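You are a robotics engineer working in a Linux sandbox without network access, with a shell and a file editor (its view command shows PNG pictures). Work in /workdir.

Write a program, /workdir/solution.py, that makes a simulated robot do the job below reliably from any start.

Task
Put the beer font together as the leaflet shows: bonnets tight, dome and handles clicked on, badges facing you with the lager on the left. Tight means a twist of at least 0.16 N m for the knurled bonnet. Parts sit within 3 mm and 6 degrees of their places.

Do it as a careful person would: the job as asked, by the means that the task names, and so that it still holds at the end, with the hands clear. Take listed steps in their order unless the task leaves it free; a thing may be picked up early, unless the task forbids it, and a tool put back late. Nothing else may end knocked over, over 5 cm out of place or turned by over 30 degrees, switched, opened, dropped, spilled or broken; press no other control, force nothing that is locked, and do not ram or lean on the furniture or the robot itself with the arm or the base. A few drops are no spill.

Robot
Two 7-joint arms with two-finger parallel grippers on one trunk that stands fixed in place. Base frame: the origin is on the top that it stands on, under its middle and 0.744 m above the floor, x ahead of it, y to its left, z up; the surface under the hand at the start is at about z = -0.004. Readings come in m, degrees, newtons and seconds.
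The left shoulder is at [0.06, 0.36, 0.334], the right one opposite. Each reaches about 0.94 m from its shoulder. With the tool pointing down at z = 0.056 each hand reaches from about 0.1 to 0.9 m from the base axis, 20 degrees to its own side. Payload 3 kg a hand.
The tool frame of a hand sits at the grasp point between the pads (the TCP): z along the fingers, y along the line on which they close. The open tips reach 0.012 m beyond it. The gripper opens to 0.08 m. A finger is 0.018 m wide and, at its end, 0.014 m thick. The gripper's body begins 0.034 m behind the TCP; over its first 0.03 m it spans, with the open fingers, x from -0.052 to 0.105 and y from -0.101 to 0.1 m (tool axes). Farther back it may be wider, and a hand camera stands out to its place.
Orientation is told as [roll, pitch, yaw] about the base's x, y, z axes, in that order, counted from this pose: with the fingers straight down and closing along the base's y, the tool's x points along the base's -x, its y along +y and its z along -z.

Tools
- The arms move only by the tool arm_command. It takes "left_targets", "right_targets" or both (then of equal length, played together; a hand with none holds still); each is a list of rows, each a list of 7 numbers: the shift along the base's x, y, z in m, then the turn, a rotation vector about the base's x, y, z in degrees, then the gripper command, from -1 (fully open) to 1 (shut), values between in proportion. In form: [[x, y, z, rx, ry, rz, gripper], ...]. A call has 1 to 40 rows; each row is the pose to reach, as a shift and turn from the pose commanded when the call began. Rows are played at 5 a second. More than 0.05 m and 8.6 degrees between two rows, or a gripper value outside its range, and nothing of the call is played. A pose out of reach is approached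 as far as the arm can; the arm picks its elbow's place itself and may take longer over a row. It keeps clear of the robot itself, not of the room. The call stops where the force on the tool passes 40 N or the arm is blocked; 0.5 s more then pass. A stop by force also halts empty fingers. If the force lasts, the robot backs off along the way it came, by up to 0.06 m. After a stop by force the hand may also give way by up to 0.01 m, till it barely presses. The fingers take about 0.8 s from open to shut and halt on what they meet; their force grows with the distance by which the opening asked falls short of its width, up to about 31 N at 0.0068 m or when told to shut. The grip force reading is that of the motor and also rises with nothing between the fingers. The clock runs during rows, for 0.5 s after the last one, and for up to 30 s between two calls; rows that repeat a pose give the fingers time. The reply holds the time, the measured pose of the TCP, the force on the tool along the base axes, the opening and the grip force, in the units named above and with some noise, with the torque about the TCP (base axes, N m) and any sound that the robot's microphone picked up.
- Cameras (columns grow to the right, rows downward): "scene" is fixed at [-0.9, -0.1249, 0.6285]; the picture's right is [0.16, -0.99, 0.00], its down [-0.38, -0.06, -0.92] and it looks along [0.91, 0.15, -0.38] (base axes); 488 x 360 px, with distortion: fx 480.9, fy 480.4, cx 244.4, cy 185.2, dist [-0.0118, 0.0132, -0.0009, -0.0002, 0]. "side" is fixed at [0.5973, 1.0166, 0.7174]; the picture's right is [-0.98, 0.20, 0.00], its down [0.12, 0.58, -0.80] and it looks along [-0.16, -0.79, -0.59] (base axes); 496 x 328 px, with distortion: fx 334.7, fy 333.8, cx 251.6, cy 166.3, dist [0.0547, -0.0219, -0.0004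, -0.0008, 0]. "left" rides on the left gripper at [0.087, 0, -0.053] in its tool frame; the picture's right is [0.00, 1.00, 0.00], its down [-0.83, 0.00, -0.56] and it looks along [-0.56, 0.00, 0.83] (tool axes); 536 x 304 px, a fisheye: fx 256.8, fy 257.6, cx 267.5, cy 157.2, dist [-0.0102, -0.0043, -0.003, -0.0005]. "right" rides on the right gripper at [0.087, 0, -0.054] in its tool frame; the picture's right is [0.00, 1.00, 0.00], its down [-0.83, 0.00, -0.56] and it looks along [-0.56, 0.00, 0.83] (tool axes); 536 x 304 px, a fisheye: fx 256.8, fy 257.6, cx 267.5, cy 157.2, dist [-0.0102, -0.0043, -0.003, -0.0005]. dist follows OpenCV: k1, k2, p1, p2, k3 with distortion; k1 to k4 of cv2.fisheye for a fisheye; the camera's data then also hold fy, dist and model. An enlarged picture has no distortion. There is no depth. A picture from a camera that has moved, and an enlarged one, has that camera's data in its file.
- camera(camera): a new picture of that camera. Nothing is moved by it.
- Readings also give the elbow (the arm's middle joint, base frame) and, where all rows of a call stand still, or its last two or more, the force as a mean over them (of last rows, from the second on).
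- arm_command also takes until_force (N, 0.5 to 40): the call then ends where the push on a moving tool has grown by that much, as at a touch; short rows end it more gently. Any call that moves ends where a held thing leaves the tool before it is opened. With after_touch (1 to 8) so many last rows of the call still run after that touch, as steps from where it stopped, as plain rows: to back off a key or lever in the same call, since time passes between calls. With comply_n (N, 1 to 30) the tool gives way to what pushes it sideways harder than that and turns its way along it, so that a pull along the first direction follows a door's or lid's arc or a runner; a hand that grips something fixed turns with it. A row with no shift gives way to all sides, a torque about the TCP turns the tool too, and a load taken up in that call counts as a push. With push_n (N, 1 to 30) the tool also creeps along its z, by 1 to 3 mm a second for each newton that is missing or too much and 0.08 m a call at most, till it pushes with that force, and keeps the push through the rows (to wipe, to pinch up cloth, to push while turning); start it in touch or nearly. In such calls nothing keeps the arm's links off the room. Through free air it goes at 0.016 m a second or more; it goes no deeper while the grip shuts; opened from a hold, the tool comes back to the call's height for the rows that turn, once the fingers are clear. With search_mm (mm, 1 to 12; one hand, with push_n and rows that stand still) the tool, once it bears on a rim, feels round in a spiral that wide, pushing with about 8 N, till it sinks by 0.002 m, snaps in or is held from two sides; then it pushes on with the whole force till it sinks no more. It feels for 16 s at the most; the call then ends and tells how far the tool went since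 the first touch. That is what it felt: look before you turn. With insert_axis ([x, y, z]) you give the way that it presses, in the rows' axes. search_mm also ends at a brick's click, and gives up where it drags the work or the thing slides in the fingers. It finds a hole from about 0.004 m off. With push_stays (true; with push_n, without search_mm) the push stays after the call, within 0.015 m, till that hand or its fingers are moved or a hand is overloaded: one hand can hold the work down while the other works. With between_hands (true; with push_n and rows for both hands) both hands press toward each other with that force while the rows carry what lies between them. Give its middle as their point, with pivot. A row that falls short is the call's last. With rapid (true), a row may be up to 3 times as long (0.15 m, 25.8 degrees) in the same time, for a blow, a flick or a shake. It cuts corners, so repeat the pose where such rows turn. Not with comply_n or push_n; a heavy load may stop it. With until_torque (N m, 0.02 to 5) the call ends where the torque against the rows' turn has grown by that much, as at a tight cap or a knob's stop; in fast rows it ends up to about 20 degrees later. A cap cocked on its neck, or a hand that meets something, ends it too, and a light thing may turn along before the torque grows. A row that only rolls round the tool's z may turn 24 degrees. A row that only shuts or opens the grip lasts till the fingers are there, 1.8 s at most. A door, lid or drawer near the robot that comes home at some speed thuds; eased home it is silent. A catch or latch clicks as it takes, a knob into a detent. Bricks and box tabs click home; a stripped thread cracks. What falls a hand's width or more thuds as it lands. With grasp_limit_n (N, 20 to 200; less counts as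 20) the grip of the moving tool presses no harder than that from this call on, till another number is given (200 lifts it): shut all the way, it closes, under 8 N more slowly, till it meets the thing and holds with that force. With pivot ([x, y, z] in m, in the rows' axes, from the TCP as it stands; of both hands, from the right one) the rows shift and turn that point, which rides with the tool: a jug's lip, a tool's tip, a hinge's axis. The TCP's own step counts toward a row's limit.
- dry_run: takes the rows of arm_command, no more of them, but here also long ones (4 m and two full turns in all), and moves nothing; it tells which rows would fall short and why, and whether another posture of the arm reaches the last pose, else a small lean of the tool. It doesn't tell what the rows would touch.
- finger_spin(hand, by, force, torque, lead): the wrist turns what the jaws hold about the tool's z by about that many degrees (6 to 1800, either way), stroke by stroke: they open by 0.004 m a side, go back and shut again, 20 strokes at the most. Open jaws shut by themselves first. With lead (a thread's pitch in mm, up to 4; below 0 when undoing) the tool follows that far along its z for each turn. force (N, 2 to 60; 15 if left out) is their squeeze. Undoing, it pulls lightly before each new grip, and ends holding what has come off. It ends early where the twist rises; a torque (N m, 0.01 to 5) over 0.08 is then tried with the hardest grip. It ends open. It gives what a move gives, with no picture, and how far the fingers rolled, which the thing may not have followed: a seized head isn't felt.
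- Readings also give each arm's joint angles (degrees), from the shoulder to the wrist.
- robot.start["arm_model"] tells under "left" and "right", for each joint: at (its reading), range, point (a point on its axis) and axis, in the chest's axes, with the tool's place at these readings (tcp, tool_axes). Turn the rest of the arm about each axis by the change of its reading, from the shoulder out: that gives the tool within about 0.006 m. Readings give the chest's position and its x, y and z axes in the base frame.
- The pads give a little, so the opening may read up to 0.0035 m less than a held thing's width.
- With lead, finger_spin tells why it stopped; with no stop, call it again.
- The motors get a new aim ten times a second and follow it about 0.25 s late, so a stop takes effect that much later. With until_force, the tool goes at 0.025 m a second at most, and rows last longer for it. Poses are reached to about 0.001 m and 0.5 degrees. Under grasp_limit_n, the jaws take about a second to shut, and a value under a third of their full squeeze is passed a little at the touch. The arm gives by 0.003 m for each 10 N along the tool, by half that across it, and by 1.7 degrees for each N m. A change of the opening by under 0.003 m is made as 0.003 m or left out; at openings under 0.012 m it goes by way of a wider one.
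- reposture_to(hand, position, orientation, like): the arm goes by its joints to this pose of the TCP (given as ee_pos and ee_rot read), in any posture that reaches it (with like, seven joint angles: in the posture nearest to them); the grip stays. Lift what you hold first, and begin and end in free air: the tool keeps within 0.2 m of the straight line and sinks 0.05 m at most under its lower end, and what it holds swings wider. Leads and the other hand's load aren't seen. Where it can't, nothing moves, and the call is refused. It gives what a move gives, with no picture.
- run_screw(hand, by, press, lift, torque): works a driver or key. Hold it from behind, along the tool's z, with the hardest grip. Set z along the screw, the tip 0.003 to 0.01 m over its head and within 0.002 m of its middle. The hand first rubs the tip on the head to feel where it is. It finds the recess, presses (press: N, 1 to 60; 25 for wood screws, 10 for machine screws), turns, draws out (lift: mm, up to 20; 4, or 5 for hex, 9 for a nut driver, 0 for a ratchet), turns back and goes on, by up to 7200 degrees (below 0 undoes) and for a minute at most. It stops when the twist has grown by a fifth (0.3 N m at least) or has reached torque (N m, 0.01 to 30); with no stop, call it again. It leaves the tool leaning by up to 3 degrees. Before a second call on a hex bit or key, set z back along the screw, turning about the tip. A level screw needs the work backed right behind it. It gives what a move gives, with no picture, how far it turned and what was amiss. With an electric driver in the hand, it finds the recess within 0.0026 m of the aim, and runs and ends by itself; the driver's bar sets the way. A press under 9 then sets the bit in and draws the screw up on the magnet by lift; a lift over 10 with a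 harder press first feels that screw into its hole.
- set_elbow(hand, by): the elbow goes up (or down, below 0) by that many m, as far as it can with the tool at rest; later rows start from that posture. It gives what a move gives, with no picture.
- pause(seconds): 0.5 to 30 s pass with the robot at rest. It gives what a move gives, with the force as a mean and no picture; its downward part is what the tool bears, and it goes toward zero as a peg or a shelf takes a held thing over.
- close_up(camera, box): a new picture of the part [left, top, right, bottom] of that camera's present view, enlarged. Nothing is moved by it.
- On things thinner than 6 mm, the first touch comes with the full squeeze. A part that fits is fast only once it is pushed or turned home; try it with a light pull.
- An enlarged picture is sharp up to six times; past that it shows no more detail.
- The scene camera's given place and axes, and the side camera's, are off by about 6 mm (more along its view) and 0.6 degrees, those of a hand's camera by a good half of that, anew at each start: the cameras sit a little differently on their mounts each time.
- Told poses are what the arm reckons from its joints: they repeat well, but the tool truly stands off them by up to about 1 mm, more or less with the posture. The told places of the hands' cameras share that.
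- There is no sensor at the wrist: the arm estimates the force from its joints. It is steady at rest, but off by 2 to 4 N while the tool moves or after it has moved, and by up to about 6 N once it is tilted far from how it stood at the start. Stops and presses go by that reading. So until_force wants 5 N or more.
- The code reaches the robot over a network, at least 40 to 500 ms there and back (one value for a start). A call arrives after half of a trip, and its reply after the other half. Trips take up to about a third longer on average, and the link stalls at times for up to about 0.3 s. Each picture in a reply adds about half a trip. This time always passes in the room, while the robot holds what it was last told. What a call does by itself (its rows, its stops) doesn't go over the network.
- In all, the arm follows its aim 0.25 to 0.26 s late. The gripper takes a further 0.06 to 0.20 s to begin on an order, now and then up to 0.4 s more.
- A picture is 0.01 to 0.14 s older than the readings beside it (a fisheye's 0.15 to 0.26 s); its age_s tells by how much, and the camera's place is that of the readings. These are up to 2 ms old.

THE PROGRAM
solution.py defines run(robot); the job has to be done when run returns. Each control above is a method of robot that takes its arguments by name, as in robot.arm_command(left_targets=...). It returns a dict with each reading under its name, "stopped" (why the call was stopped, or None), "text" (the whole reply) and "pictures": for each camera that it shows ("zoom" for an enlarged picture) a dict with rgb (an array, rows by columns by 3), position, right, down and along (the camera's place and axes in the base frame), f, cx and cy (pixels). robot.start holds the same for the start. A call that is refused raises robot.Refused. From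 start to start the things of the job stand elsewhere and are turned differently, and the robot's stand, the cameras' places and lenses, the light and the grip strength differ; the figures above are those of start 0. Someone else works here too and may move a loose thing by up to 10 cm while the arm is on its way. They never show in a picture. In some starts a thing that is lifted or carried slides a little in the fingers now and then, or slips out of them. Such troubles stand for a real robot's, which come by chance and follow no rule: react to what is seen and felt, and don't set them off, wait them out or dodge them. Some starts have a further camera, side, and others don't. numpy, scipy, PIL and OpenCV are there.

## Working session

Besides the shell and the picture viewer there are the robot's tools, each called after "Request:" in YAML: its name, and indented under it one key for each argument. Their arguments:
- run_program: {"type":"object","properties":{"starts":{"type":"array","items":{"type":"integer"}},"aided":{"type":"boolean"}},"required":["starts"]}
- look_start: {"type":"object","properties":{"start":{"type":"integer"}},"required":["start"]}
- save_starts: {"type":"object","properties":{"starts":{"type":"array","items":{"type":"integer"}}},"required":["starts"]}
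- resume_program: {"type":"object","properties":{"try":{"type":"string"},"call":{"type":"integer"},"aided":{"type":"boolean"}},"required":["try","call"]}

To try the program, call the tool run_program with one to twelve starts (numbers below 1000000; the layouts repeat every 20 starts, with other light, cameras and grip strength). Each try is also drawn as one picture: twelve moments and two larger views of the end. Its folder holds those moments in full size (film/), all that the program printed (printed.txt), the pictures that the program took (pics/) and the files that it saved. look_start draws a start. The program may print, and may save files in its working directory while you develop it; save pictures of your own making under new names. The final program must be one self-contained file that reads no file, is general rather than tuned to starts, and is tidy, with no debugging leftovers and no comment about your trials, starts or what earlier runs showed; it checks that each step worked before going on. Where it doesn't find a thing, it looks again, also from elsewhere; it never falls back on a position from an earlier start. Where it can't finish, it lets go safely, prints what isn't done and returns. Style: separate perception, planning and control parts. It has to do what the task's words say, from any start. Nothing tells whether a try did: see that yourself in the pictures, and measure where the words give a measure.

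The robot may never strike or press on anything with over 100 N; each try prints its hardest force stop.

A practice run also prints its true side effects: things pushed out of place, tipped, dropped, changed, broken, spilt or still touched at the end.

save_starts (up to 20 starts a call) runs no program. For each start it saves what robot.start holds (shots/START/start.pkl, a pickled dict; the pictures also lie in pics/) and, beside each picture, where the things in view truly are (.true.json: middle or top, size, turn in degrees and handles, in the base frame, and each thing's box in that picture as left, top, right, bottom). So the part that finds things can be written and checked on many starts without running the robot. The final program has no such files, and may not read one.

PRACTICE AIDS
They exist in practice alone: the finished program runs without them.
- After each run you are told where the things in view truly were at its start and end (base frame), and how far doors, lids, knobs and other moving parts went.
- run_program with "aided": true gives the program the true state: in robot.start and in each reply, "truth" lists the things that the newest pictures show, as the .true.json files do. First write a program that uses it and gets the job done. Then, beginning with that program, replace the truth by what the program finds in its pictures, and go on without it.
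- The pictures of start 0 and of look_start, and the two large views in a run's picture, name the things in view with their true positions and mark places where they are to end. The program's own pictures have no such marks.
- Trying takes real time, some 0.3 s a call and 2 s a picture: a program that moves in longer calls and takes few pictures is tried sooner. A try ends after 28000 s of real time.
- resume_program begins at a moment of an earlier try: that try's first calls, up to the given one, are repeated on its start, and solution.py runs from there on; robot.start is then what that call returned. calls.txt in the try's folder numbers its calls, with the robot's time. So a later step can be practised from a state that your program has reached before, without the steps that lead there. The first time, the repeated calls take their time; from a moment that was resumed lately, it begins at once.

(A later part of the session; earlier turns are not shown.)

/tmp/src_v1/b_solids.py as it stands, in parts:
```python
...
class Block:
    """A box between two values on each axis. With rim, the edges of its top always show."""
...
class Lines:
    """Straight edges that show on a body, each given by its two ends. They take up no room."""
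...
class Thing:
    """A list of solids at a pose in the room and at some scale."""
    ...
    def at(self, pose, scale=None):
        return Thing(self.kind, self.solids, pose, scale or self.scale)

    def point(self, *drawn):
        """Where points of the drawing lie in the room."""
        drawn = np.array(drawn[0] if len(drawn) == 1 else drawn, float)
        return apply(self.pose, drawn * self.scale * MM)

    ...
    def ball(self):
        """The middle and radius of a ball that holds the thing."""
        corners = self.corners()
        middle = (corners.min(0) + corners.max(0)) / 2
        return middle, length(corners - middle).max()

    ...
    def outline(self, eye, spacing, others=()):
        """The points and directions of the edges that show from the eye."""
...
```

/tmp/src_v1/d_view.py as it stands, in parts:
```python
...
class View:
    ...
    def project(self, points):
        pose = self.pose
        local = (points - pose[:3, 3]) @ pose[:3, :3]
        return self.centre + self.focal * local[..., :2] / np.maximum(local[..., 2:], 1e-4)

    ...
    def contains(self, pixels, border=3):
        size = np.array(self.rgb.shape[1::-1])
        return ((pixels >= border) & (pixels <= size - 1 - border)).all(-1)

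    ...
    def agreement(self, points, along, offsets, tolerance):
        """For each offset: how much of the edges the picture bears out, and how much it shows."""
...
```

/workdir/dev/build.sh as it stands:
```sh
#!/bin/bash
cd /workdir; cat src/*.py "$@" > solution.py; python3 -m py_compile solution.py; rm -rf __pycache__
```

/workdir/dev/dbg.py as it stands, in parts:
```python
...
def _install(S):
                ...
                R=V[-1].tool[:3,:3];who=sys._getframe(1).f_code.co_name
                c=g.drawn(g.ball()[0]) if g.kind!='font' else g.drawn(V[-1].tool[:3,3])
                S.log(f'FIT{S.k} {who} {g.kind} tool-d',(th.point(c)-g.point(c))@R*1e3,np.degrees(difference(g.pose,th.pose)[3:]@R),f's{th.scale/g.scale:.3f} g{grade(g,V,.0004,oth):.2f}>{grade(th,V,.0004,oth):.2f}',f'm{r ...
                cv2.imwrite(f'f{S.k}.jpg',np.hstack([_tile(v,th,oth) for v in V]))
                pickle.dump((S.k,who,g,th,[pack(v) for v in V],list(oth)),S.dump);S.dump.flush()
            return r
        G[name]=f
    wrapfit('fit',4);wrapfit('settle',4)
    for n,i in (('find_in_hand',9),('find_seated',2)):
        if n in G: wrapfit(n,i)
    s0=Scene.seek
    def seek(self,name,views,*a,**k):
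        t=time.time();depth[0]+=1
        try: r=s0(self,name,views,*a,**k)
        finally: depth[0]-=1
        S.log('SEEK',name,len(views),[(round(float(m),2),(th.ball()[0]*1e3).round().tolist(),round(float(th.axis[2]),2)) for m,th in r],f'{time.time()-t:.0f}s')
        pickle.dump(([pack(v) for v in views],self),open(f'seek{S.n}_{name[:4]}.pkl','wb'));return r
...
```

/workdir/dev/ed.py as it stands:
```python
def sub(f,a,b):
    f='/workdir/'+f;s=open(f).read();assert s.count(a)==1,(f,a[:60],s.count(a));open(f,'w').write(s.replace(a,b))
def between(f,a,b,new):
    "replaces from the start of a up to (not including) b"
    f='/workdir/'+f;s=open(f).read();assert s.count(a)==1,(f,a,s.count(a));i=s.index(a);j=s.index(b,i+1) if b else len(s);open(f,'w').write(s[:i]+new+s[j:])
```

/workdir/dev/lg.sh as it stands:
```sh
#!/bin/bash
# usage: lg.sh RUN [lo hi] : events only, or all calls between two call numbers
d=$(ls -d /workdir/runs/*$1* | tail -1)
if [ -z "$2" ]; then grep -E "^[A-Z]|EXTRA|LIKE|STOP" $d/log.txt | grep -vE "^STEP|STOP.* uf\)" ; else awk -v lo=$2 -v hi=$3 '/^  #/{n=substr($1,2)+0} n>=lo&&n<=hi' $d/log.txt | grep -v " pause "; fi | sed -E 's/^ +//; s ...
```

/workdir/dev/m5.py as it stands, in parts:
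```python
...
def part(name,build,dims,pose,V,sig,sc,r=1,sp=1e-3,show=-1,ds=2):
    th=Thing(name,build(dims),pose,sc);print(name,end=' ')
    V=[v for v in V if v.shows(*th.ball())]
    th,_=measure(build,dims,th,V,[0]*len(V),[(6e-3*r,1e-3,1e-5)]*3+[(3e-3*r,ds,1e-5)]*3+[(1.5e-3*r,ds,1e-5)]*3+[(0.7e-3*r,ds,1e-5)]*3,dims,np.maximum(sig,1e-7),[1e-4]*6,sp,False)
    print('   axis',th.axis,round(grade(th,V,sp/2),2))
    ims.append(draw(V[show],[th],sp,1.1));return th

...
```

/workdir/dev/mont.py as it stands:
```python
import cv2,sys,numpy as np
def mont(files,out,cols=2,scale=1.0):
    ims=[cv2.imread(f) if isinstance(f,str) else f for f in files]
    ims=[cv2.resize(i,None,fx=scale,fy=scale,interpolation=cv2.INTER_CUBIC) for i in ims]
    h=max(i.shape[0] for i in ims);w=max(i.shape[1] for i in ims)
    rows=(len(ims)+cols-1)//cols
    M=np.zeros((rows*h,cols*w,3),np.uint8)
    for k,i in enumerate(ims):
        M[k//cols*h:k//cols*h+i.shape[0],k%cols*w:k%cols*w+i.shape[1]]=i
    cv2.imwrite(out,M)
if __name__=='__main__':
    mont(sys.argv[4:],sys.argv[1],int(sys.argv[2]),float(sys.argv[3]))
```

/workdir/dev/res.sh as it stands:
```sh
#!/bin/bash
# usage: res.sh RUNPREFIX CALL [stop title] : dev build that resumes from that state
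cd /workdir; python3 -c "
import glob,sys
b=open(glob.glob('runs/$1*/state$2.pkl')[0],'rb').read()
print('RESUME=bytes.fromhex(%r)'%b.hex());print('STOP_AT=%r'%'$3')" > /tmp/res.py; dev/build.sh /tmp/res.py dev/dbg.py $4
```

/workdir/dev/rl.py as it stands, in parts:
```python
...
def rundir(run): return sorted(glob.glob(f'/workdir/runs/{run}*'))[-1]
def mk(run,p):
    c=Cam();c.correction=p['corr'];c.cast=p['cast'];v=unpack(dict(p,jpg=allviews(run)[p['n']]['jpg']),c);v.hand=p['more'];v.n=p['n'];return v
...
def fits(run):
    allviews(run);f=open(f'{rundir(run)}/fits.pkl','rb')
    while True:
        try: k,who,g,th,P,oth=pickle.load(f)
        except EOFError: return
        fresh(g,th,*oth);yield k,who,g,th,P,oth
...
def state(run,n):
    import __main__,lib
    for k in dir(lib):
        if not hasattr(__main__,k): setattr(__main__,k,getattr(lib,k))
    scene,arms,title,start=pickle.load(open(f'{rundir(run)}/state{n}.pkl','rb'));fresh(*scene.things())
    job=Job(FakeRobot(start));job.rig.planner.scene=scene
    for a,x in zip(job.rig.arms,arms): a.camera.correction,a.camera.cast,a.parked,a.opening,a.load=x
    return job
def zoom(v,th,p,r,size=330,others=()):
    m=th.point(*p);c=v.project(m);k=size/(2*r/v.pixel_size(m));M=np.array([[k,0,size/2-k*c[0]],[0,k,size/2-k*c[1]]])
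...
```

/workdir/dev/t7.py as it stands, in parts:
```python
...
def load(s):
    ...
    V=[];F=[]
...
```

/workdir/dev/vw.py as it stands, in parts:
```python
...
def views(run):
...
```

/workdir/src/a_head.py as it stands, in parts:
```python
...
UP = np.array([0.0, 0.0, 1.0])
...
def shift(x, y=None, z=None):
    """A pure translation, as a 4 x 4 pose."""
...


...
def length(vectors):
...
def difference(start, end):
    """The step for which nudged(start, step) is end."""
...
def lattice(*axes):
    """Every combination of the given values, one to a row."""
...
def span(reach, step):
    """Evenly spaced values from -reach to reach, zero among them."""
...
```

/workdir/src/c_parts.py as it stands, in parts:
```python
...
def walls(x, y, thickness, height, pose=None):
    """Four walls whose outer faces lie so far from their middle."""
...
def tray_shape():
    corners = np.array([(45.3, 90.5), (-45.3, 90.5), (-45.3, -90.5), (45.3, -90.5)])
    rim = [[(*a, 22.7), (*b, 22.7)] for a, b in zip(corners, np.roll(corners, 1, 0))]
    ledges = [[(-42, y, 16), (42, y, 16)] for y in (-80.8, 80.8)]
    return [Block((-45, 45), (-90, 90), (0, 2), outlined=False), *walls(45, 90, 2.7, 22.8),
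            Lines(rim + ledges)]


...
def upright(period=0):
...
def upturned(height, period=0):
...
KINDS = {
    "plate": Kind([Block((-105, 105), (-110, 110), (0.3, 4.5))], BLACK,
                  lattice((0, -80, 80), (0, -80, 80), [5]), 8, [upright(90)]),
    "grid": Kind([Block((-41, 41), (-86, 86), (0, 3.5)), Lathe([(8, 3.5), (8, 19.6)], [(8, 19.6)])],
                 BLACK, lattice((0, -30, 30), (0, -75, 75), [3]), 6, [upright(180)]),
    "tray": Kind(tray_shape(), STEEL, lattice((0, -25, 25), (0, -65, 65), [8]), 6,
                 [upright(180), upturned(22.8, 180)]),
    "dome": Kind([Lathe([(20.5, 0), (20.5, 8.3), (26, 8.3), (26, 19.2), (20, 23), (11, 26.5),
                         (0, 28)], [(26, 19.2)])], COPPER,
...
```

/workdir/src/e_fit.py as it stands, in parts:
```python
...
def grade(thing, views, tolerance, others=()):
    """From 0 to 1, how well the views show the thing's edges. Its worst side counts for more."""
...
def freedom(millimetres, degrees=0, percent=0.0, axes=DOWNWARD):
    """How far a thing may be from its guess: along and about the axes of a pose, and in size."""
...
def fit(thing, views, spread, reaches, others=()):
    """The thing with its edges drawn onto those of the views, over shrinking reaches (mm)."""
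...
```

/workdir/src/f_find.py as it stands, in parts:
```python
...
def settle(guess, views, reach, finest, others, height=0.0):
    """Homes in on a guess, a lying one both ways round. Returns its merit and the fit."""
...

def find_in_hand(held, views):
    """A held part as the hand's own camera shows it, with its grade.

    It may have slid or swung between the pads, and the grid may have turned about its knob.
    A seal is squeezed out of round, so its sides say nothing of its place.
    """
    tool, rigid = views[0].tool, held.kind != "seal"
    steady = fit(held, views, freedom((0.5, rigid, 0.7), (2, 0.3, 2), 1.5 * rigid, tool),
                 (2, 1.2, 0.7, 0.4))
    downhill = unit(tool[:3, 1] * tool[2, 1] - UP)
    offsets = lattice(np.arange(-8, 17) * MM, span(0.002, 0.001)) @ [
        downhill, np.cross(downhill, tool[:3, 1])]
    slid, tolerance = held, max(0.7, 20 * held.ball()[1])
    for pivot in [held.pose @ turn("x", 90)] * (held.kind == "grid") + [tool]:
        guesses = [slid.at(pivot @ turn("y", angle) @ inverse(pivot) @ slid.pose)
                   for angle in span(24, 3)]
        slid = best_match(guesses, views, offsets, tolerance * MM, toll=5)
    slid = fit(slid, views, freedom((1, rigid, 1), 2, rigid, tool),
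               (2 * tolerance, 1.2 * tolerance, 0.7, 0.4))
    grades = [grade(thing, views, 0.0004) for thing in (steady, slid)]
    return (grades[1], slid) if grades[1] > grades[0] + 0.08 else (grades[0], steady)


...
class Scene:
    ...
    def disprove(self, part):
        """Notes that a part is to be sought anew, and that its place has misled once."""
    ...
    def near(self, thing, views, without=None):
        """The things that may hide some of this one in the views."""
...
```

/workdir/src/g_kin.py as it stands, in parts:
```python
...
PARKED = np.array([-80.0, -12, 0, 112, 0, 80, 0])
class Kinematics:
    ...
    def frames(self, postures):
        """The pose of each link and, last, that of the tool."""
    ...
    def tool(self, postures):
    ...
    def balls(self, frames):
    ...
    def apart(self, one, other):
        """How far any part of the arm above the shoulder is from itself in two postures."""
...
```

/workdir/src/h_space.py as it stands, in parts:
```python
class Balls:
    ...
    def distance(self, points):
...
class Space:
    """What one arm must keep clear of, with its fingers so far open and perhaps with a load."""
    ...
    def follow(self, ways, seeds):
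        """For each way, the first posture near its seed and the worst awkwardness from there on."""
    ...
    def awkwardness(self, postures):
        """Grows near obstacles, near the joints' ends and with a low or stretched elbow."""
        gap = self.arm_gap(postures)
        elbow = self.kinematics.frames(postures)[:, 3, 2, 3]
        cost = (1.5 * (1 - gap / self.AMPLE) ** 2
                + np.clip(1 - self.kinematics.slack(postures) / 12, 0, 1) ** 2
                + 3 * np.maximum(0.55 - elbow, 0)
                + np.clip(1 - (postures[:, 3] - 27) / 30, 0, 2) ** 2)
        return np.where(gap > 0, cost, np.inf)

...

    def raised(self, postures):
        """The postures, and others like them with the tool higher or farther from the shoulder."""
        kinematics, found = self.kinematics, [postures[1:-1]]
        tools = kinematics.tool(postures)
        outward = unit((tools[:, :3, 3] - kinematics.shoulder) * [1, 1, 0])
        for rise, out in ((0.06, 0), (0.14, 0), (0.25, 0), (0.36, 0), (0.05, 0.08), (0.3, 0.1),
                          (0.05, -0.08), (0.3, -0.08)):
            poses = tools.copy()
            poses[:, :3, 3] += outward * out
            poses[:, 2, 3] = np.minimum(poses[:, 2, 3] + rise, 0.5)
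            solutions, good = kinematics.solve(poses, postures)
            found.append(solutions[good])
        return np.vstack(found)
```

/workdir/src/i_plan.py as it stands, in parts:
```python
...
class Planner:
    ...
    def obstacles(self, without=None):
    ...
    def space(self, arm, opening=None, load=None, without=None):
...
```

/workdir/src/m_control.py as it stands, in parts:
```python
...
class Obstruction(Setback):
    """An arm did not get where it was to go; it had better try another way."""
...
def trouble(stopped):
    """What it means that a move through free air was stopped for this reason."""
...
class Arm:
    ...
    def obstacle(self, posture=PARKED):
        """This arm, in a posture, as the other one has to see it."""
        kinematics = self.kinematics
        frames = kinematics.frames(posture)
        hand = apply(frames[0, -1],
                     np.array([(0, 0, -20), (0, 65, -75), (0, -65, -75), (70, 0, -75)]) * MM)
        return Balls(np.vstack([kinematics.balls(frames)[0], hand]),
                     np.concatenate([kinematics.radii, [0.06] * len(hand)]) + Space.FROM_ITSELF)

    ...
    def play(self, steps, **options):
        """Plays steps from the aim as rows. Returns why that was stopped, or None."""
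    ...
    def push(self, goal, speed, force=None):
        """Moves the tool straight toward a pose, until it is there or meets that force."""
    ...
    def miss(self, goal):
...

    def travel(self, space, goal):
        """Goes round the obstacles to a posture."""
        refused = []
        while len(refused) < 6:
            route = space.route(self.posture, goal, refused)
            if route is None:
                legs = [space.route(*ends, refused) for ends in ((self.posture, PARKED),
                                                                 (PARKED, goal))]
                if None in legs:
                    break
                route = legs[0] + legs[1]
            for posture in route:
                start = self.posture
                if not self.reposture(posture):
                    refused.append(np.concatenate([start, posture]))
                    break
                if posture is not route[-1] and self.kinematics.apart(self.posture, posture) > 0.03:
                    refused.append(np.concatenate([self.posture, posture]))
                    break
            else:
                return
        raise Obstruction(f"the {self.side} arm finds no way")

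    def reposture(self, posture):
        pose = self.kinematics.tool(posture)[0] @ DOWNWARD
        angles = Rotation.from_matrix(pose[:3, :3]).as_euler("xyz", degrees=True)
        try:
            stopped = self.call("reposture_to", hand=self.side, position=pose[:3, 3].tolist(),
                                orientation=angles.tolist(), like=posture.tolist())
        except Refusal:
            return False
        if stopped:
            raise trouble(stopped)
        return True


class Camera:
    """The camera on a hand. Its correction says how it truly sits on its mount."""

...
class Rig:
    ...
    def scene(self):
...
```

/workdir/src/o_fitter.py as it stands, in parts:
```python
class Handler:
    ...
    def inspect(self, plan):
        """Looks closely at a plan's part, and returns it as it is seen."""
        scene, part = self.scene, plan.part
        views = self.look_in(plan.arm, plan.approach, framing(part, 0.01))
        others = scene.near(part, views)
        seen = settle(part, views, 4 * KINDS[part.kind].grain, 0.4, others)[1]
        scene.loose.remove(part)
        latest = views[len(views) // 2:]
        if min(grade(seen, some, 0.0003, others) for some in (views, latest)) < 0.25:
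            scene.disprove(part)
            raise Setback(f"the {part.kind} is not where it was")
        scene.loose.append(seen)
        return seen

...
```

```bash
cd /workdir/dev && cat > t15.py <<'EOF'
from rl import *
job=state('018_start11',67);K=job.rig.arms[0].kinematics
data,lp=pickle.load(open(f'{rundir("022")}/probe.pkl','rb'))
ok=np.array([d[0] is not False for d in data]);idx=np.flatnonzero(~ok)
Q=np.array([np.linspace(d[1],d[2],25) for d in data]);F=np.array([K.frames(q) for q in Q]);T=F[:,:,-1];B=np.array([K.balls(f) for f in F])
feat={}
pts={'tcp':T[...,:3,3],'mid':(T@lp)[...,:3,3],'wrist':F[:,:,5,:3,3],'elbow':F[:,:,3,:3,3],'cam':(T@shift(.09,0,-.07))[...,:3,3]}
for x in (-.09,.09):
    for y in (0,.09): pts[f'c{x},{y}']=(T@shift(x,y,.01))[...,:3,3]
for n,p in pts.items():
    for i in range(3): feat[f'{n}{"xyz"[i]}']=p[...,i]
    for b in range(B.shape[2]): feat[f'{n}-ball{b}']=length(p-B[:,:,b])
    for j,t in enumerate(job.rig.planner.obstacles()): feat[f'{n}-{t.kind}{j}']=t.distance(p.reshape(-1,3)).reshape(p.shape[:2])
for j in range(7): feat[f'j{j}']=Q[...,j];feat[f'|j{j}|']=abs(Q[...,j]);feat[f'dj{j}']=abs(Q[...,j]-Q[:,:1,j])
res=[]
for n,v in feat.items():
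    for how,w in (('min',v.min(1)),('max',-v.max(1)),('end<',v[:,-1]),('end>',-v[:,-1])):
        e=w[~ok]<np.sort(w[ok])[1];res.append((e.sum(),n,how,np.sort(w[ok])[1].round(3),idx[e].tolist()))
for r in sorted(res,reverse=True)[:8]: print(r)
W=lattice(np.arange(-.3,.8,.03),np.arange(-.2,1,.03),np.arange(-.1,.9,.05))
for n in ('mid','elbow','wrist'):
    D=np.array([cdist(p[::2],W).min(0) for p in pts[n]]);lo=D[ok].min(0);e=D[~ok]<lo;i=e.sum(0).argmax();print(n,W[i],lo[i].round(3),idx[e[:,i]])
dt=np.diff([d[7] for d in data],prepend=0);print([(i,round(dt[i],1),round(abs(d[2]-d[1]).max()),round(abs(d[2]-d[3]).max())) for i,d in enumerate(data[:45]) if ok[i]])
EOF
python3 t15.py | sed 's/np.float64//g; s/np.int64//g; s/, /,/g'
```

```text
((5),'j5','end<',(-15.13),[3,11,29,61,62])
((4),'mid-ball18','max',(-0.439),[4,12,29,57])
((4),'j5','min',(-21.0),[3,11,29,62])
((4),'elbow-grid5','end>',(-0.74),[4,21,53,57])
((4),'elbow-ball27','end<',(0.433),[11,29,61,62])
((4),'elbow-ball26','end<',(0.374),[11,29,61,62])
((4),'elbow-ball25','end<',(0.331),[11,29,61,62])
((4),'elbow-ball24','end<',(0.371),[11,29,61,62])
mid [-0.03  0.76  0.05] 0.21 [ 3  4 53 56]
elbow [0.03 0.55 0.7 ] 0.106 [ 3 21 29 57]
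wrist [0.12 0.58 0.3 ] 0.021 [3 4 6]
[(0,(102.0),41,1),(1,(3.6),96,5),(2,(3.3),73,4),(5,(4.3),45,4),(7,(2.3),24,1),(8,(3.2),66,5),(9,(5.3),127,2),(10,(5.2),148,4),(13,(4.7),80,0),(14,(4.3),136,2),(15,(1.8),35,2),(16,(4.9),128,8),(17,(4.0),87,7),(18,(2.4),61,1),(20,(2.0),22,2),(22,(3.3),71,0),(23,(2.4),56,2),(24,(1.8),26,0),(25,(2.9),78,1),(26,(3.4),98,0),(27,(3.9),84,3),(28,(2.4),40,4),(30,(3.3),48,4),(31,(2.0),41,1),(32,(1.9),36,3),(33,(4.2),131,2),(34,(3.7),53,4),(35,(2.7),45,1),(36,(1.9),31,0),(37,(3.6),79,3),(38,(4.0),97,3),(39,(4.1),115,2),(41,(3.7),76,1),(42,(4.4),93,3),(44,(3.8),98,1)]
```

```bash
cd /workdir/dev && python3 - <<'EOF'
from ed import *
between('src/m_control.py','    def travel(','    def reposture(','''    def travel(self, space, goal):
        """Goes round the obstacles to a posture.

        Where the robot won't make a move by its joints, other routes are tried, then plain rows.
        """
        failed = []
        for _ in range(10):
            other = 0 < len(failed) < 4 and space.route(self.posture, goal, failed)
            route = other or space.route(self.posture, goal) or space.detour(self.posture, goal)
            if not route:
                break
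            for posture in route:
                made = self.reposture(posture) or (failed and not other
                                                   and self.glide(space, posture))
                astray = self.kinematics.apart(self.posture, posture) > 0.03
                if not made or (astray and posture is not route[-1]):
                    failed.append(np.concatenate([self.posture, posture]))
                    break
            else:
                return
        raise Obstruction(f"the {self.side} arm finds no way")

    def glide(self, space, posture):
        """Takes the tool by rows along the way that it would go by the joints."""
        count = int(np.abs(posture - self.posture).sum() / 3.5) + 2
        poses = self.kinematics.tool(np.linspace(self.posture, posture, count)[1:])
        for stretch in np.array_split(poses, count // 16 + 1):
            if space.follow(stretch[None], self.posture[None])[1][0] == math.inf:
                return False
            stopped = self.play([difference(self.aim, pose) for pose in stretch])
            if stopped:
                raise trouble(stopped)
            if self.miss(stretch[-1]) > 0.006:
                self.push(self.pose, 0.1)
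                return False
        return True

''')
sub('src/h_space.py','''    def raised(''','''    def detour(self, start, goal):
        """A route by way of the parked posture, or None."""
        out = self.route(start, PARKED)
        back = out and self.route(PARKED, goal)
        return back and out + back

    def raised(''')
sub('src/h_space.py','''"""Grows near obstacles, near the joints' ends and with a low or stretched elbow."""''','''"""Grows near obstacles and the joints' ends, and with an odd elbow or a straight wrist."""''')
sub('src/h_space.py','''                + np.clip(1 - (postures[:, 3] - 27) / 30, 0, 2) ** 2)
''','''                + np.clip((57 - postures[:, 3]) / 30, 0, 2) ** 2
                + np.clip((postures[:, 3] - 140) / 35, 0, 1) ** 2
                + np.clip((20 - postures[:, 5]) / 35, 0, 2) ** 2)
''')
sub('src/m_control.py','[0.06] * len(hand)]) + Space.FROM_ITSELF)','[0.06] * len(hand)]) + 0.024)')
EOF
cd .. && dev/res.sh 020 67
```

```text
(no output)
```

Request:
resume_program:
  try: "020_start12"
  call: 67
  aided: true

```text
start 12: the program ran to its end; ended at 366 s after 192 calls; force stops 0; side effects: none; picture: runs/023_start12/film.png
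truly, at the start (base frame, m): steel drip tray middle [0.215, 0.345, 0.005], turned 111.0 degrees; black drip grid middle [0.136, -0.182, 0.003], turned -75.0 degrees; red seat seal middle [0.35, 0.235, -0.003], turned 35.0 degrees; white piston middle [0.24, -0.322, 0.019], turned -102.0 degrees; yellow lager badge middle [0.302, -0.206, 0.035], turned -94.0 degrees; red seat seal middle [0.324, 0.19, -0.003], turned 62.0 degrees; white piston middle [0.579, -0.129, 0.019], turned 27.0 degrees; green cider badge middle [0.295, -0.315, 0.035], turned -94.0 degrees; knurled bonnet middle [0.403, 0.2, 0.0], turned 125.0 degrees; black tap handle middle [0.492, -0.11, 0.005], turned -165.0 degrees; knurled bonnet middle [0.413, 0.283, 0.0], turned 27.0 degrees; black tap handle middle [0.461, -0.27, 0.005], turned -106.0 degrees; copper dome cap middle [0.139, 0.053, 0.007], turned -138.0 degrees; pillar candle middle [0.899, -0.229, 0.158], turned 86.0 degrees; pillar candle middle [0.891, -0.358, 0.147], turned 86.0 degrees; font leaflet middle [0.583, 0.352, 0.115], turned -89.0 degrees
truly, at the end (base frame, m): steel drip tray middle [0.265, 0.309, 0.005], turned 106.0 degrees; black drip grid middle [0.136, -0.182, 0.003], turned -75.0 degrees; red seat seal middle [0.35, 0.235, -0.003], turned 35.0 degrees; white piston middle [0.24, -0.322, 0.019], turned -102.0 degrees; yellow lager badge middle [0.302, -0.206, 0.035], turned -94.0 degrees; red seat seal middle [0.324, 0.19, -0.003], turned 62.0 degrees; white piston middle [0.579, -0.129, 0.019], turned 27.0 degrees; green cider badge middle [0.295, -0.315, 0.035], turned -94.0 degrees; knurled bonnet middle [0.403, 0.2, 0.0], turned 125.0 degrees; black tap handle middle [0.492, -0.11, 0.005], turned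 -165.0 degrees; knurled bonnet middle [0.129, 0.179, 0.0], turned 147.0 degrees; black tap handle middle [0.461, -0.27, 0.005], turned -106.0 degrees; copper dome cap middle [0.139, 0.053, 0.007], turned -138.0 degrees; font leaflet middle [0.583, 0.352, 0.115], turned -89.0 degrees
drip tray: stopped (right hand): the held thing left the tool; the commanded pose is now the measured one
drip tray: the tray is not where it was
drip tray: the tray is out of reach where it seems to be
drip tray: the tray is not where it was
drip tray: the tray is out of reach where it seems to be
drip tray: the tray is out of reach where it seems to be
drip tray: the tray is out of reach where it seems to be
drip tray: the tray is out of reach where it seems to be
```

```bash
cd /workdir; W=130 dev/lg.sh 023 | grep -vE "font_in" | head -120
```

```text
CHOOSE @1 drip tray ('right','tilt',-30,1.8,1.1,0.024) 5s
FIT1 inspect tray [-4.97 0.18 2.98] [0.23 0.12 -0.34] s1.000 g0.12>0.40 m0.40
FIT2 check_load tray [-0.05 -0.08 -0.16] [-0.33 0.02 0.06] s1.002 g0.13>0.48 m0.48
LOAD T[4.1 1.3 0.1] tilt 0/1
#24 repos r [287.4,238.8,138.5] F [-0.5,-1.4,1.6] w 0.0 24.0 [40,44,33,89,-9,70,-125] LIKE [51. 1. 13. 112. -16. 91. -93.]  STOP g
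SETBACK stopped (right hand): the held thing left the tool; the commanded pose is now the measured one
SETBACK the tray has slipped out of the fingers
SEEK tray 8 [(0.54,[266.0,309.0,-0.0],1.0)] 3s
CHOOSE @43 drip tray ('right','tilt',0,0.0,1.16,0.017) 1s
FIT3 inspect tray [-4.3 -2.4 -0.42] [0.13 0.53 -0.27] s1.000 g-0.02>0.30 m0.30
SETBACK the tray is not where it was
SEEK tray 8 [(0.39,[217.0,457.0,2.0],-1.0)] 4s
SHIFT tray inf None
CHOOSE @71 drip tray None 0s
SETBACK the tray is out of reach where it seems to be
SEEK tray 8 [(0.33,[265.0,308.0,2.0],1.0)] 4s
CHOOSE @84 drip tray ('right','tilt',0,0.0,0.8,0.017) 2s
FIT4 inspect tray [-0.27 -1.59 0.2] [-0.4 -0.14 0.01] s1.000 g0.07>0.23 m0.21
SETBACK the tray is not where it was
SEEK tray 8 [(0.38,[253.0,466.0,4.0],-1.0)] 4s
SHIFT tray inf None
CHOOSE @111 drip tray None 0s
SETBACK the tray is out of reach where it seems to be
SEEK tray 8 [(0.35,[257.0,353.0,2.0],-1.0)] 4s
SHIFT tray inf None
CHOOSE @123 drip tray None 0s
SHIFT bonnet 2.2054286356791604 ('right',0.0,([0.13,0.18,-0.01]))
FIT5 inspect bonnet [-0.44 -1.05 1.68] [0.35 0.54 0.28] s1.000 g0.22>0.64 m0.61
FIT6 check_load bonnet [0.05 -0.13 0.21] [0.42 -0.06 -0.02] s0.996 g0.49>0.50 m0.50
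LOAD T[0.2 0.3 1.1] tilt 0/1
FIT7 check_load bonnet [0.1 -0.45 0.19] [0.35 -0.09 -0.06] s1.000 g0.51>0.56 m0.56
LOAD T[0.1 -0.4 1.2] tilt 1/0
SHIFT tray inf None
CHOOSE @149 drip tray None 0s
SETBACK the tray is out of reach where it seems to be
#151 repos r [620.9,-350.0,414.3] F [1.0,0.4,1.0] w 52.4 0.0 [21,0,-19,106,0,74,-4] LIKE [-0. -0. 2. 106. -1. 74. -4.]  
SEEK tray 8 [(0.49,[207.0,500.0,4.0],-1.0)] 4s
SHIFT tray inf None
CHOOSE @165 drip tray None 0s
SETBACK the tray is out of reach where it seems to be
SEEK tray 8 [(0.36,[300.0,360.0,-0.0],-1.0)] 4s
SHIFT tray inf None
CHOOSE @178 drip tray None 0s
SETBACK the tray is out of reach where it seems to be
SEEK tray 8 [(0.43,[205.0,340.0,4.0],-1.0)] 8s
SHIFT tray inf None
CHOOSE @192 drip tray None 1s
SETBACK the tray is out of reach where it seems to be
```

```bash
cd /workdir/dev && python3 vw.py 023 4 330 f3 f4
```

```text
(no output)
```

View /workdir/v/a.png

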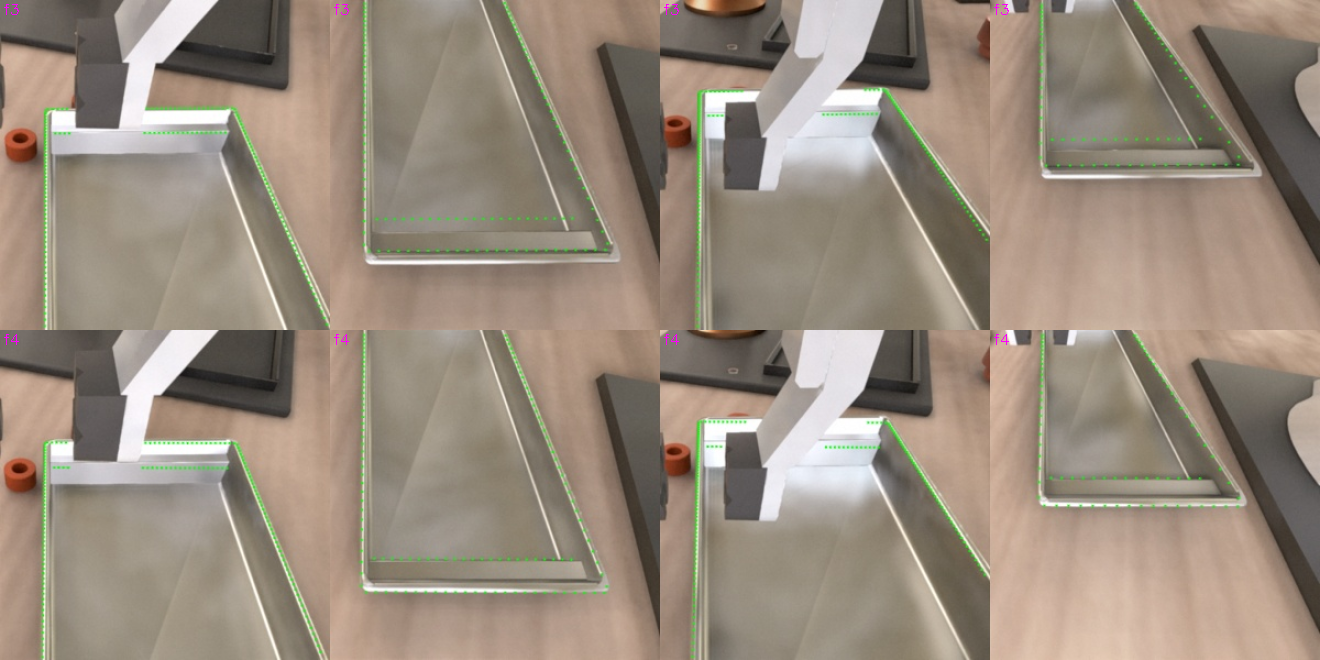

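```bash
cd /workdir/dev && python3 - <<'EOF'
from ed import *
sub('src/c_parts.py','''6,
                 [upright(180), upturned(22.8, 180)]),''','''6, [upright(180)]),''')
EOF
cat > t16.py <<'EOF'
from rl import *
import sys,time
for run in sys.argv[1:]:
  for k,who,g,th,P,oth in fits(run):
    if who!='inspect': continue
    V=[mk(run,p) for p in P];out=[]
    for h in (0,.006):
        t=time.time();m,s=settle(g,V,4*KINDS[g.kind].grain,.4,oth,h)
        out.append(f'{grade(s,V,.0003,oth):.2f}/{grade(s,V[len(V)//2:],.0003,oth):.2f} z{s.ball()[0][2]*1e3:.1f} {time.time()-t:.0f}s')
    print(run,k,g.kind,*out,sep='  ')
EOF
python3 t16.py 023 020 018_start11
```

```text
023  1  tray  0.39/0.42 z4.1 1s  0.40/0.42 z4.1 1s
023  3  tray  0.30/0.24 z0.2 1s  0.34/0.30 z1.4 0s
023  4  tray  0.21/0.24 z1.5 1s  0.20/0.22 z1.1 0s
023  5  bonnet  0.59/0.55 z-1.2 0s  0.59/0.55 z-1.2 0s
020  1  tray  0.39/0.41 z3.9 1s  0.39/0.42 z5.2 0s
020  2  tray  0.37/0.37 z3.7 1s  0.30/0.33 z1.9 0s
020  3  tray  0.38/0.40 z3.9 1s  0.38/0.40 z3.9 0s
020  7  tray  0.42/0.42 z3.7 1s  0.42/0.42 z3.7 0s
020  8  tray  0.44/0.45 z3.4 1s  0.44/0.45 z3.4 0s
020  9  tray  0.41/0.37 z3.9 1s  0.42/0.37 z4.4 0s
020  10  tray  0.39/0.48 z3.7 1s  0.37/0.46 z4.8 0s
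020  11  tray  0.40/0.38 z3.4 1s  0.40/0.38 z3.4 0s
020  12  tray  0.45/0.44 z4.4 1s  0.44/0.44 z4.4 0s
020  13  tray  0.34/0.29 z3.9 1s  0.34/0.27 z3.9 0s
020  16  tray  0.34/0.33 z3.6 1s  0.32/0.27 z0.9 0s
020  21  grid  0.52/0.46 z2.6 1s  0.52/0.46 z2.6 1s
018_start11  1  tray  0.34/0.34 z3.2 0s  0.24/0.13 z-0.5 0s
018_start11  6  grid  0.66/0.63 z3.0 0s  0.66/0.63 z3.0 0s
018_start11  11  seal  0.70/0.69 z-1.1 0s  0.70/0.69 z-1.0 0s
018_start11  15  seal  0.80/0.79 z-1.5 0s  0.80/0.79 z-1.5 0s
018_start11  20  piston  0.49/0.41 z20.0 0s  0.50/0.42 z19.8 0s
018_start11  25  bonnet  0.51/0.44 z1.3 0s  0.49/0.42 z1.4 0s
```

```bash
cd /workdir/dev && cat > t12.py <<'EOF'
from rl import *
ims=[]
for run,kk in (('020',12),('020',20),('020',17)):
  for k,who,g,th,P,oth in fits(run):
    if k!=kk: continue
    V=[mk(run,p) for p in P];n=0
    for c in ((-45,90),(45,90),(-45,-90),(45,-90)):
        p=(c[0]*.85,c[1]*.92,16);vs=[v for v in V if v.contains(v.project(th.point(*p)),30)]
        ims.append(zoom(vs[-1],th,p,.022,370) if vs else np.zeros((370,370,3),np.uint8))
mont(ims,'../v/a.png',4)
EOF
python3 t12.py
```

```text
(no output)
```

View /workdir/v/a.png

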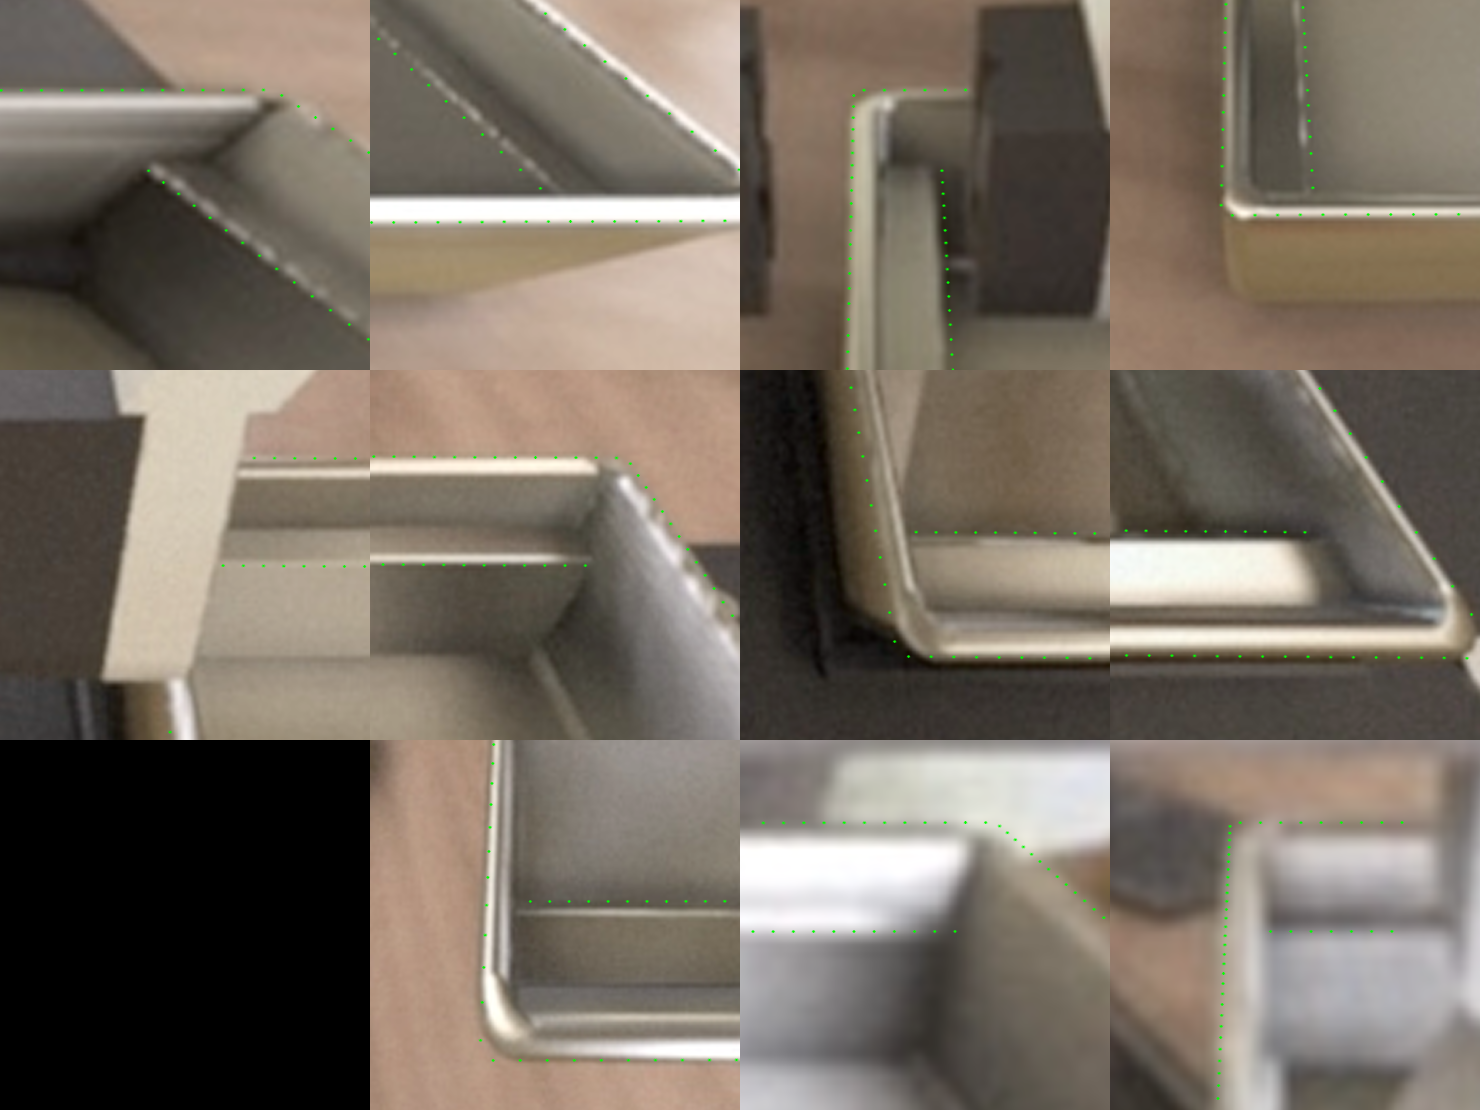

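```bash
cd /workdir/dev && cat > t12.py <<'EOF'
from rl import *
def rect(x,y,z):
    c=np.array([(x,y),(-x,y),(-x,-y),(x,-y)]);return [[(*a,z),(*b,z)] for a,b in zip(c,np.roll(c,1,0))]
base=[Block((-44,44),(-89,89),(0.6,1.5),outlined=False),*walls(44.5,89.5,2,22)]
D=[]
for run in ('020','018_start11','018_start12','017'):
  for k,who,g,th,P,oth in fits(run):
    if th.kind=='tray':
        V=[mk(run,p) for p in P];th=fit(th,V,freedom(1,1),(1.5,.7,.4),oth)
        if grade(th,V,.0004,oth)>.35: D.append((th,V,oth))
print(len(D))
def score(lines):
    s=np.zeros(2)
    for th,V,oth in D:
        t=Thing('tray',base+[Lines(lines)],th.pose,th.scale)
        for v in V:
            p,a=v.outline(t,.005,oth)
            if len(p): s+=v.agreement(p,a,np.zeros((1,3)),.0004)[:,0]
    return s[0]/(s[1]+1)
def long(x,z): return [[(s*x,-78,z),(s*x,78,z)] for s in (1,-1)]
def short(y,z): return [[(-40,s*y,z),(40,s*y,z)] for s in (1,-1)]
for name,f,us,zs in (('rim long',long,(44.5,45,45.5,46),(22,22.7,23.4)),('rim short',short,(89.6,90,90.5,91),(22,22.7,23.4)),('ledge',short,(80.5,81,81.5,82),(15.3,16,16.7)),
   ('floor long',long,(41,41.5,42,42.4),(1.6,2.4,3.2,4)),('floor short',short,(80.5,81,81.5,82),(1.6,2.4,3.2,4)),('bot long',long,(44.6,45,45.5),(-.7,0,.7)),('bot short',short,(89.6,90,90.5),(-.7,0,.7))):
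    print(name,us,' | '.join(f'z{z}: '+' '.join(f'{score(f(u,z))*100:.0f}' for u in us) for z in zs))
EOF
time python3 t12.py
```

```text
27
rim long (44.5, 45, 45.5, 46) z22: 22 36 46 42 | z22.7: 32 50 56 37 | z23.4: 39 46 42 25
rim short (89.6, 90, 90.5, 91) z22: 26 36 45 31 | z22.7: 33 42 51 33 | z23.4: 34 41 45 24
ledge (80.5, 81, 81.5, 82) z15.3: 14 28 28 27 | z16: 21 35 31 27 | z16.7: 17 31 29 27
floor long (41, 41.5, 42, 42.4) z1.6: 13 15 18 20 | z2.4: 19 20 23 24 | z3.2: 26 24 25 26 | z4: 25 24 29 30
floor short (80.5, 81, 81.5, 82) z1.6: 20 18 14 10 | z2.4: 24 22 19 14 | z3.2: 27 25 20 14 | z4: 25 23 19 12
bot long (44.6, 45, 45.5) z-0.7: 27 36 37 | z0: 25 33 37 | z0.7: 23 31 36
bot short (89.6, 90, 90.5) z-0.7: 21 34 46 | z0: 21 34 46 | z0.7: 21 34 46
real	0m34.112s
user	0m20.846s
sys	0m1.260s
```

```bash
cd /workdir/dev && python3 - <<'EOF'
from ed import *
sub('src/c_parts.py','for y in (-80.8, 80.8)]','for y in (-81.1, 81.1)]')
sub('src/c_parts.py','''    return [Block((-45, 45), (-90, 90), (0, 2), outlined=False), *walls(45, 90, 2.7, 22.8),
            Lines(rim + ledges)]
''','''    return [Block((-45, 45), (-90, 90), (0, 2), outlined=False), *walls(45, 90, 2.7, 22.5),
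            Lines(rims + ledges)]
''')
sub('src/c_parts.py','''    rim = [[(*a, 22.7), (*b, 22.7)] for a, b in zip(corners, np.roll(corners, 1, 0))]
''','''    rims = [[(*a, z), (*b, z)] for a, b in zip(corners, np.roll(corners, 1, 0)) for z in (0, 22.7)]
''')
sub('src/f_find.py','''def find_in_hand(''','''def find_from_near(part, views, others):
    """A resting part as close views show it, with its grade. The later views must agree alone."""
    starts = [part.at(shift(rise * UP) @ part.pose) for rise in span(0.005, 0.0025)]
    _, seen = max((settle(start, views, 4 * KINDS[part.kind].grain, 0.4, others)
                   for start in starts), key=lambda pair: pair[0])
    tolerance = 0.0003 + 0.003 * part.ball()[1]
    return min(grade(seen, some, tolerance, others)
               for some in (views, views[len(views) // 2:])), seen


def find_in_hand(''')
between('src/o_fitter.py','        others = scene.near(part, views)\n','            scene.disprove(part)','''        score, seen = find_from_near(part, views, scene.near(part, views))
        scene.loose.remove(part)
        if score < 0.25:
''')
sub('dev/dbg.py',"('find_seated',2))","('find_seated',2),('find_from_near',2))")
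EOF
cat > t16.py <<'EOF'
from rl import *
import sys,time
for run in sys.argv[1:]:
  print(run,end=': ')
  for k,who,g,th,P,oth in fits(run):
    if who!='inspect': continue
    V=[mk(run,p) for p in P];t=time.time();m,s=find_from_near(g,V,oth)
    print(f'{k} {g.kind} {m:.2f} z{s.ball()[0][2]*1e3:.1f} {time.time()-t:.0f}s',end='; ')
  print()
EOF
python3 t16.py 023 020 018_start11 018_start12 017
```

```text
023: 1 tray 0.34 z3.8 5s; 3 tray 0.41 z2.1 3s; 4 tray 0.30 z4.1 3s; 5 bonnet 0.55 z-1.2 0s; 
020: 1 tray 0.35 z3.5 3s; 2 tray 0.43 z3.8 3s; 3 tray 0.40 z3.7 3s; 7 tray 0.41 z4.1 3s; 8 tray 0.48 z3.4 3s; 9 tray 0.45 z3.9 3s; 10 tray 0.40 z3.8 3s; 11 tray 0.40 z3.4 2s; 12 tray 0.51 z4.4 3s; 13 tray 0.43 z3.5 3s; 16 tray 0.37 z3.5 3s; 21 grid 0.57 z2.6 3s; 
018_start11: 1 tray 0.33 z3.8 1s; 6 grid 0.64 z3.0 2s; 11 seal 0.69 z-1.1 0s; 15 seal 0.79 z-1.5 0s; 20 piston 0.55 z19.2 0s; 25 bonnet 0.32 z0.6 0s; 
018_start12: 1 tray 0.43 z3.4 1s; 5 tray 0.46 z3.7 2s; 10 grid 0.58 z2.4 1s; 18 grid 0.53 z2.3 1s; 23 seal 0.68 z-2.5 0s; 27 seal 0.61 z-4.0 0s; 29 seal 0.67 z-2.8 0s; 31 cider badge 0.60 z34.7 1s; 34 lager badge 0.73 z34.1 1s; 37 seal 0.56 z-2.2 0s; 
017: 1 tray -0.02 z5.6 2s; 2 tray 0.46 z6.9 1s; 7 grid 0.56 z4.3 1s; 12 seal 0.68 z-0.4 0s; 14 seal 0.70 z-0.9 0s; 15 seal 0.69 z-0.6 0s; 20 piston 0.56 z21.7 1s; 25 bonnet 0.54 z1.5 0s; 30 seal 0.69 z0.3 0s; 35 piston 0.53 z22.6 0s; 37 piston 0.70 z2.0 2s; 40 piston 0.55 z1.3 2s; 45 bonnet 0.59 z1.2 0s; 46 bonnet 0.63 z2.1 1s; 
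```

```bash
cd /workdir/dev && python3 - <<'EOF'
from ed import *
between('src/f_find.py','    starts = [part.at(shift(rise','def find_in_hand(','''    tolerance, found = 0.0003 + 0.003 * part.ball()[1], []
    for rise in span(0.005, 0.0025):
        guess = part.at(shift(rise * UP) @ part.pose)
        seen = settle(guess, views, 4 * KINDS[part.kind].grain, 0.4, others)[1]
        found.append((min(grade(seen, some, tolerance, others)
                          for some in (views, views[len(views) // 2:])), seen))
    return max(found, key=lambda pair: pair[0])


''')
sub('src/o_fitter.py','if score < 0.25:','if score < 0.22:')
EOF
cd .. && dev/res.sh 020 67
```

```text
(no output)
```

Request:
resume_program:
  try: "020_start12"
  call: 67
  aided: true

```text
start 12: the program ran to its end; ended at 1141 s after 749 calls; force stops 0; side effects: none; picture: runs/024_start12/film.png
truly, at the start (base frame, m): steel drip tray middle [0.215, 0.345, 0.005], turned 111.0 degrees; black drip grid middle [0.136, -0.182, 0.003], turned -75.0 degrees; red seat seal middle [0.35, 0.235, -0.003], turned 35.0 degrees; white piston middle [0.24, -0.322, 0.019], turned -102.0 degrees; yellow lager badge middle [0.302, -0.206, 0.035], turned -94.0 degrees; red seat seal middle [0.324, 0.19, -0.003], turned 62.0 degrees; white piston middle [0.579, -0.129, 0.019], turned 27.0 degrees; green cider badge middle [0.295, -0.315, 0.035], turned -94.0 degrees; knurled bonnet middle [0.403, 0.2, 0.0], turned 125.0 degrees; black tap handle middle [0.492, -0.11, 0.005], turned -165.0 degrees; knurled bonnet middle [0.413, 0.283, 0.0], turned 27.0 degrees; black tap handle middle [0.461, -0.27, 0.005], turned -106.0 degrees; copper dome cap middle [0.139, 0.053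, 0.007], turned -138.0 degrees; pillar candle middle [0.899, -0.229, 0.158], turned 86.0 degrees; pillar candle middle [0.891, -0.358, 0.147], turned 86.0 degrees; font leaflet middle [0.583, 0.352, 0.115], turned -89.0 degrees
truly, at the end (base frame, m): steel drip tray middle [0.265, 0.013, 0.012], turned -94.0 degrees; black drip grid middle [0.265, 0.012, 0.028], turned 86.0 degrees; red seat seal middle [0.301, 0.077, 0.198], turned 93.0 degrees; white piston middle [0.24, -0.322, 0.019], turned -102.0 degrees; yellow lager badge middle [0.302, -0.206, 0.035], turned -94.0 degrees; red seat seal middle [0.293, -0.057, 0.222], turned 38.0 degrees; white piston middle [0.301, 0.077, 0.23], turned 92.0 degrees; green cider badge middle [0.295, -0.315, 0.035], turned -94.0 degrees; knurled bonnet middle [0.403, 0.2, 0.0], turned 125.0 degrees; black tap handle middle [0.492, -0.11, 0.005], turned -165.0 degrees; knurled bonnet middle [0.301, 0.077, 0.22], turned -20.0 degrees; black tap handle middle [0.461, -0.27, 0.005], turned -106.0 degrees; copper dome cap middle [0.139, 0.053, 0.007], turned -138.0 degrees
drip tray: done
drip grid: done
left seal: done
left piston: done
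left bonnet: done
right seal: the right seal is not in its place
right seal: the seal is not where it was
Stopped: no seal is to be found.
Not done: right seal, right piston, right bonnet, dome, lager badge, cider badge, left handle, right handle
```

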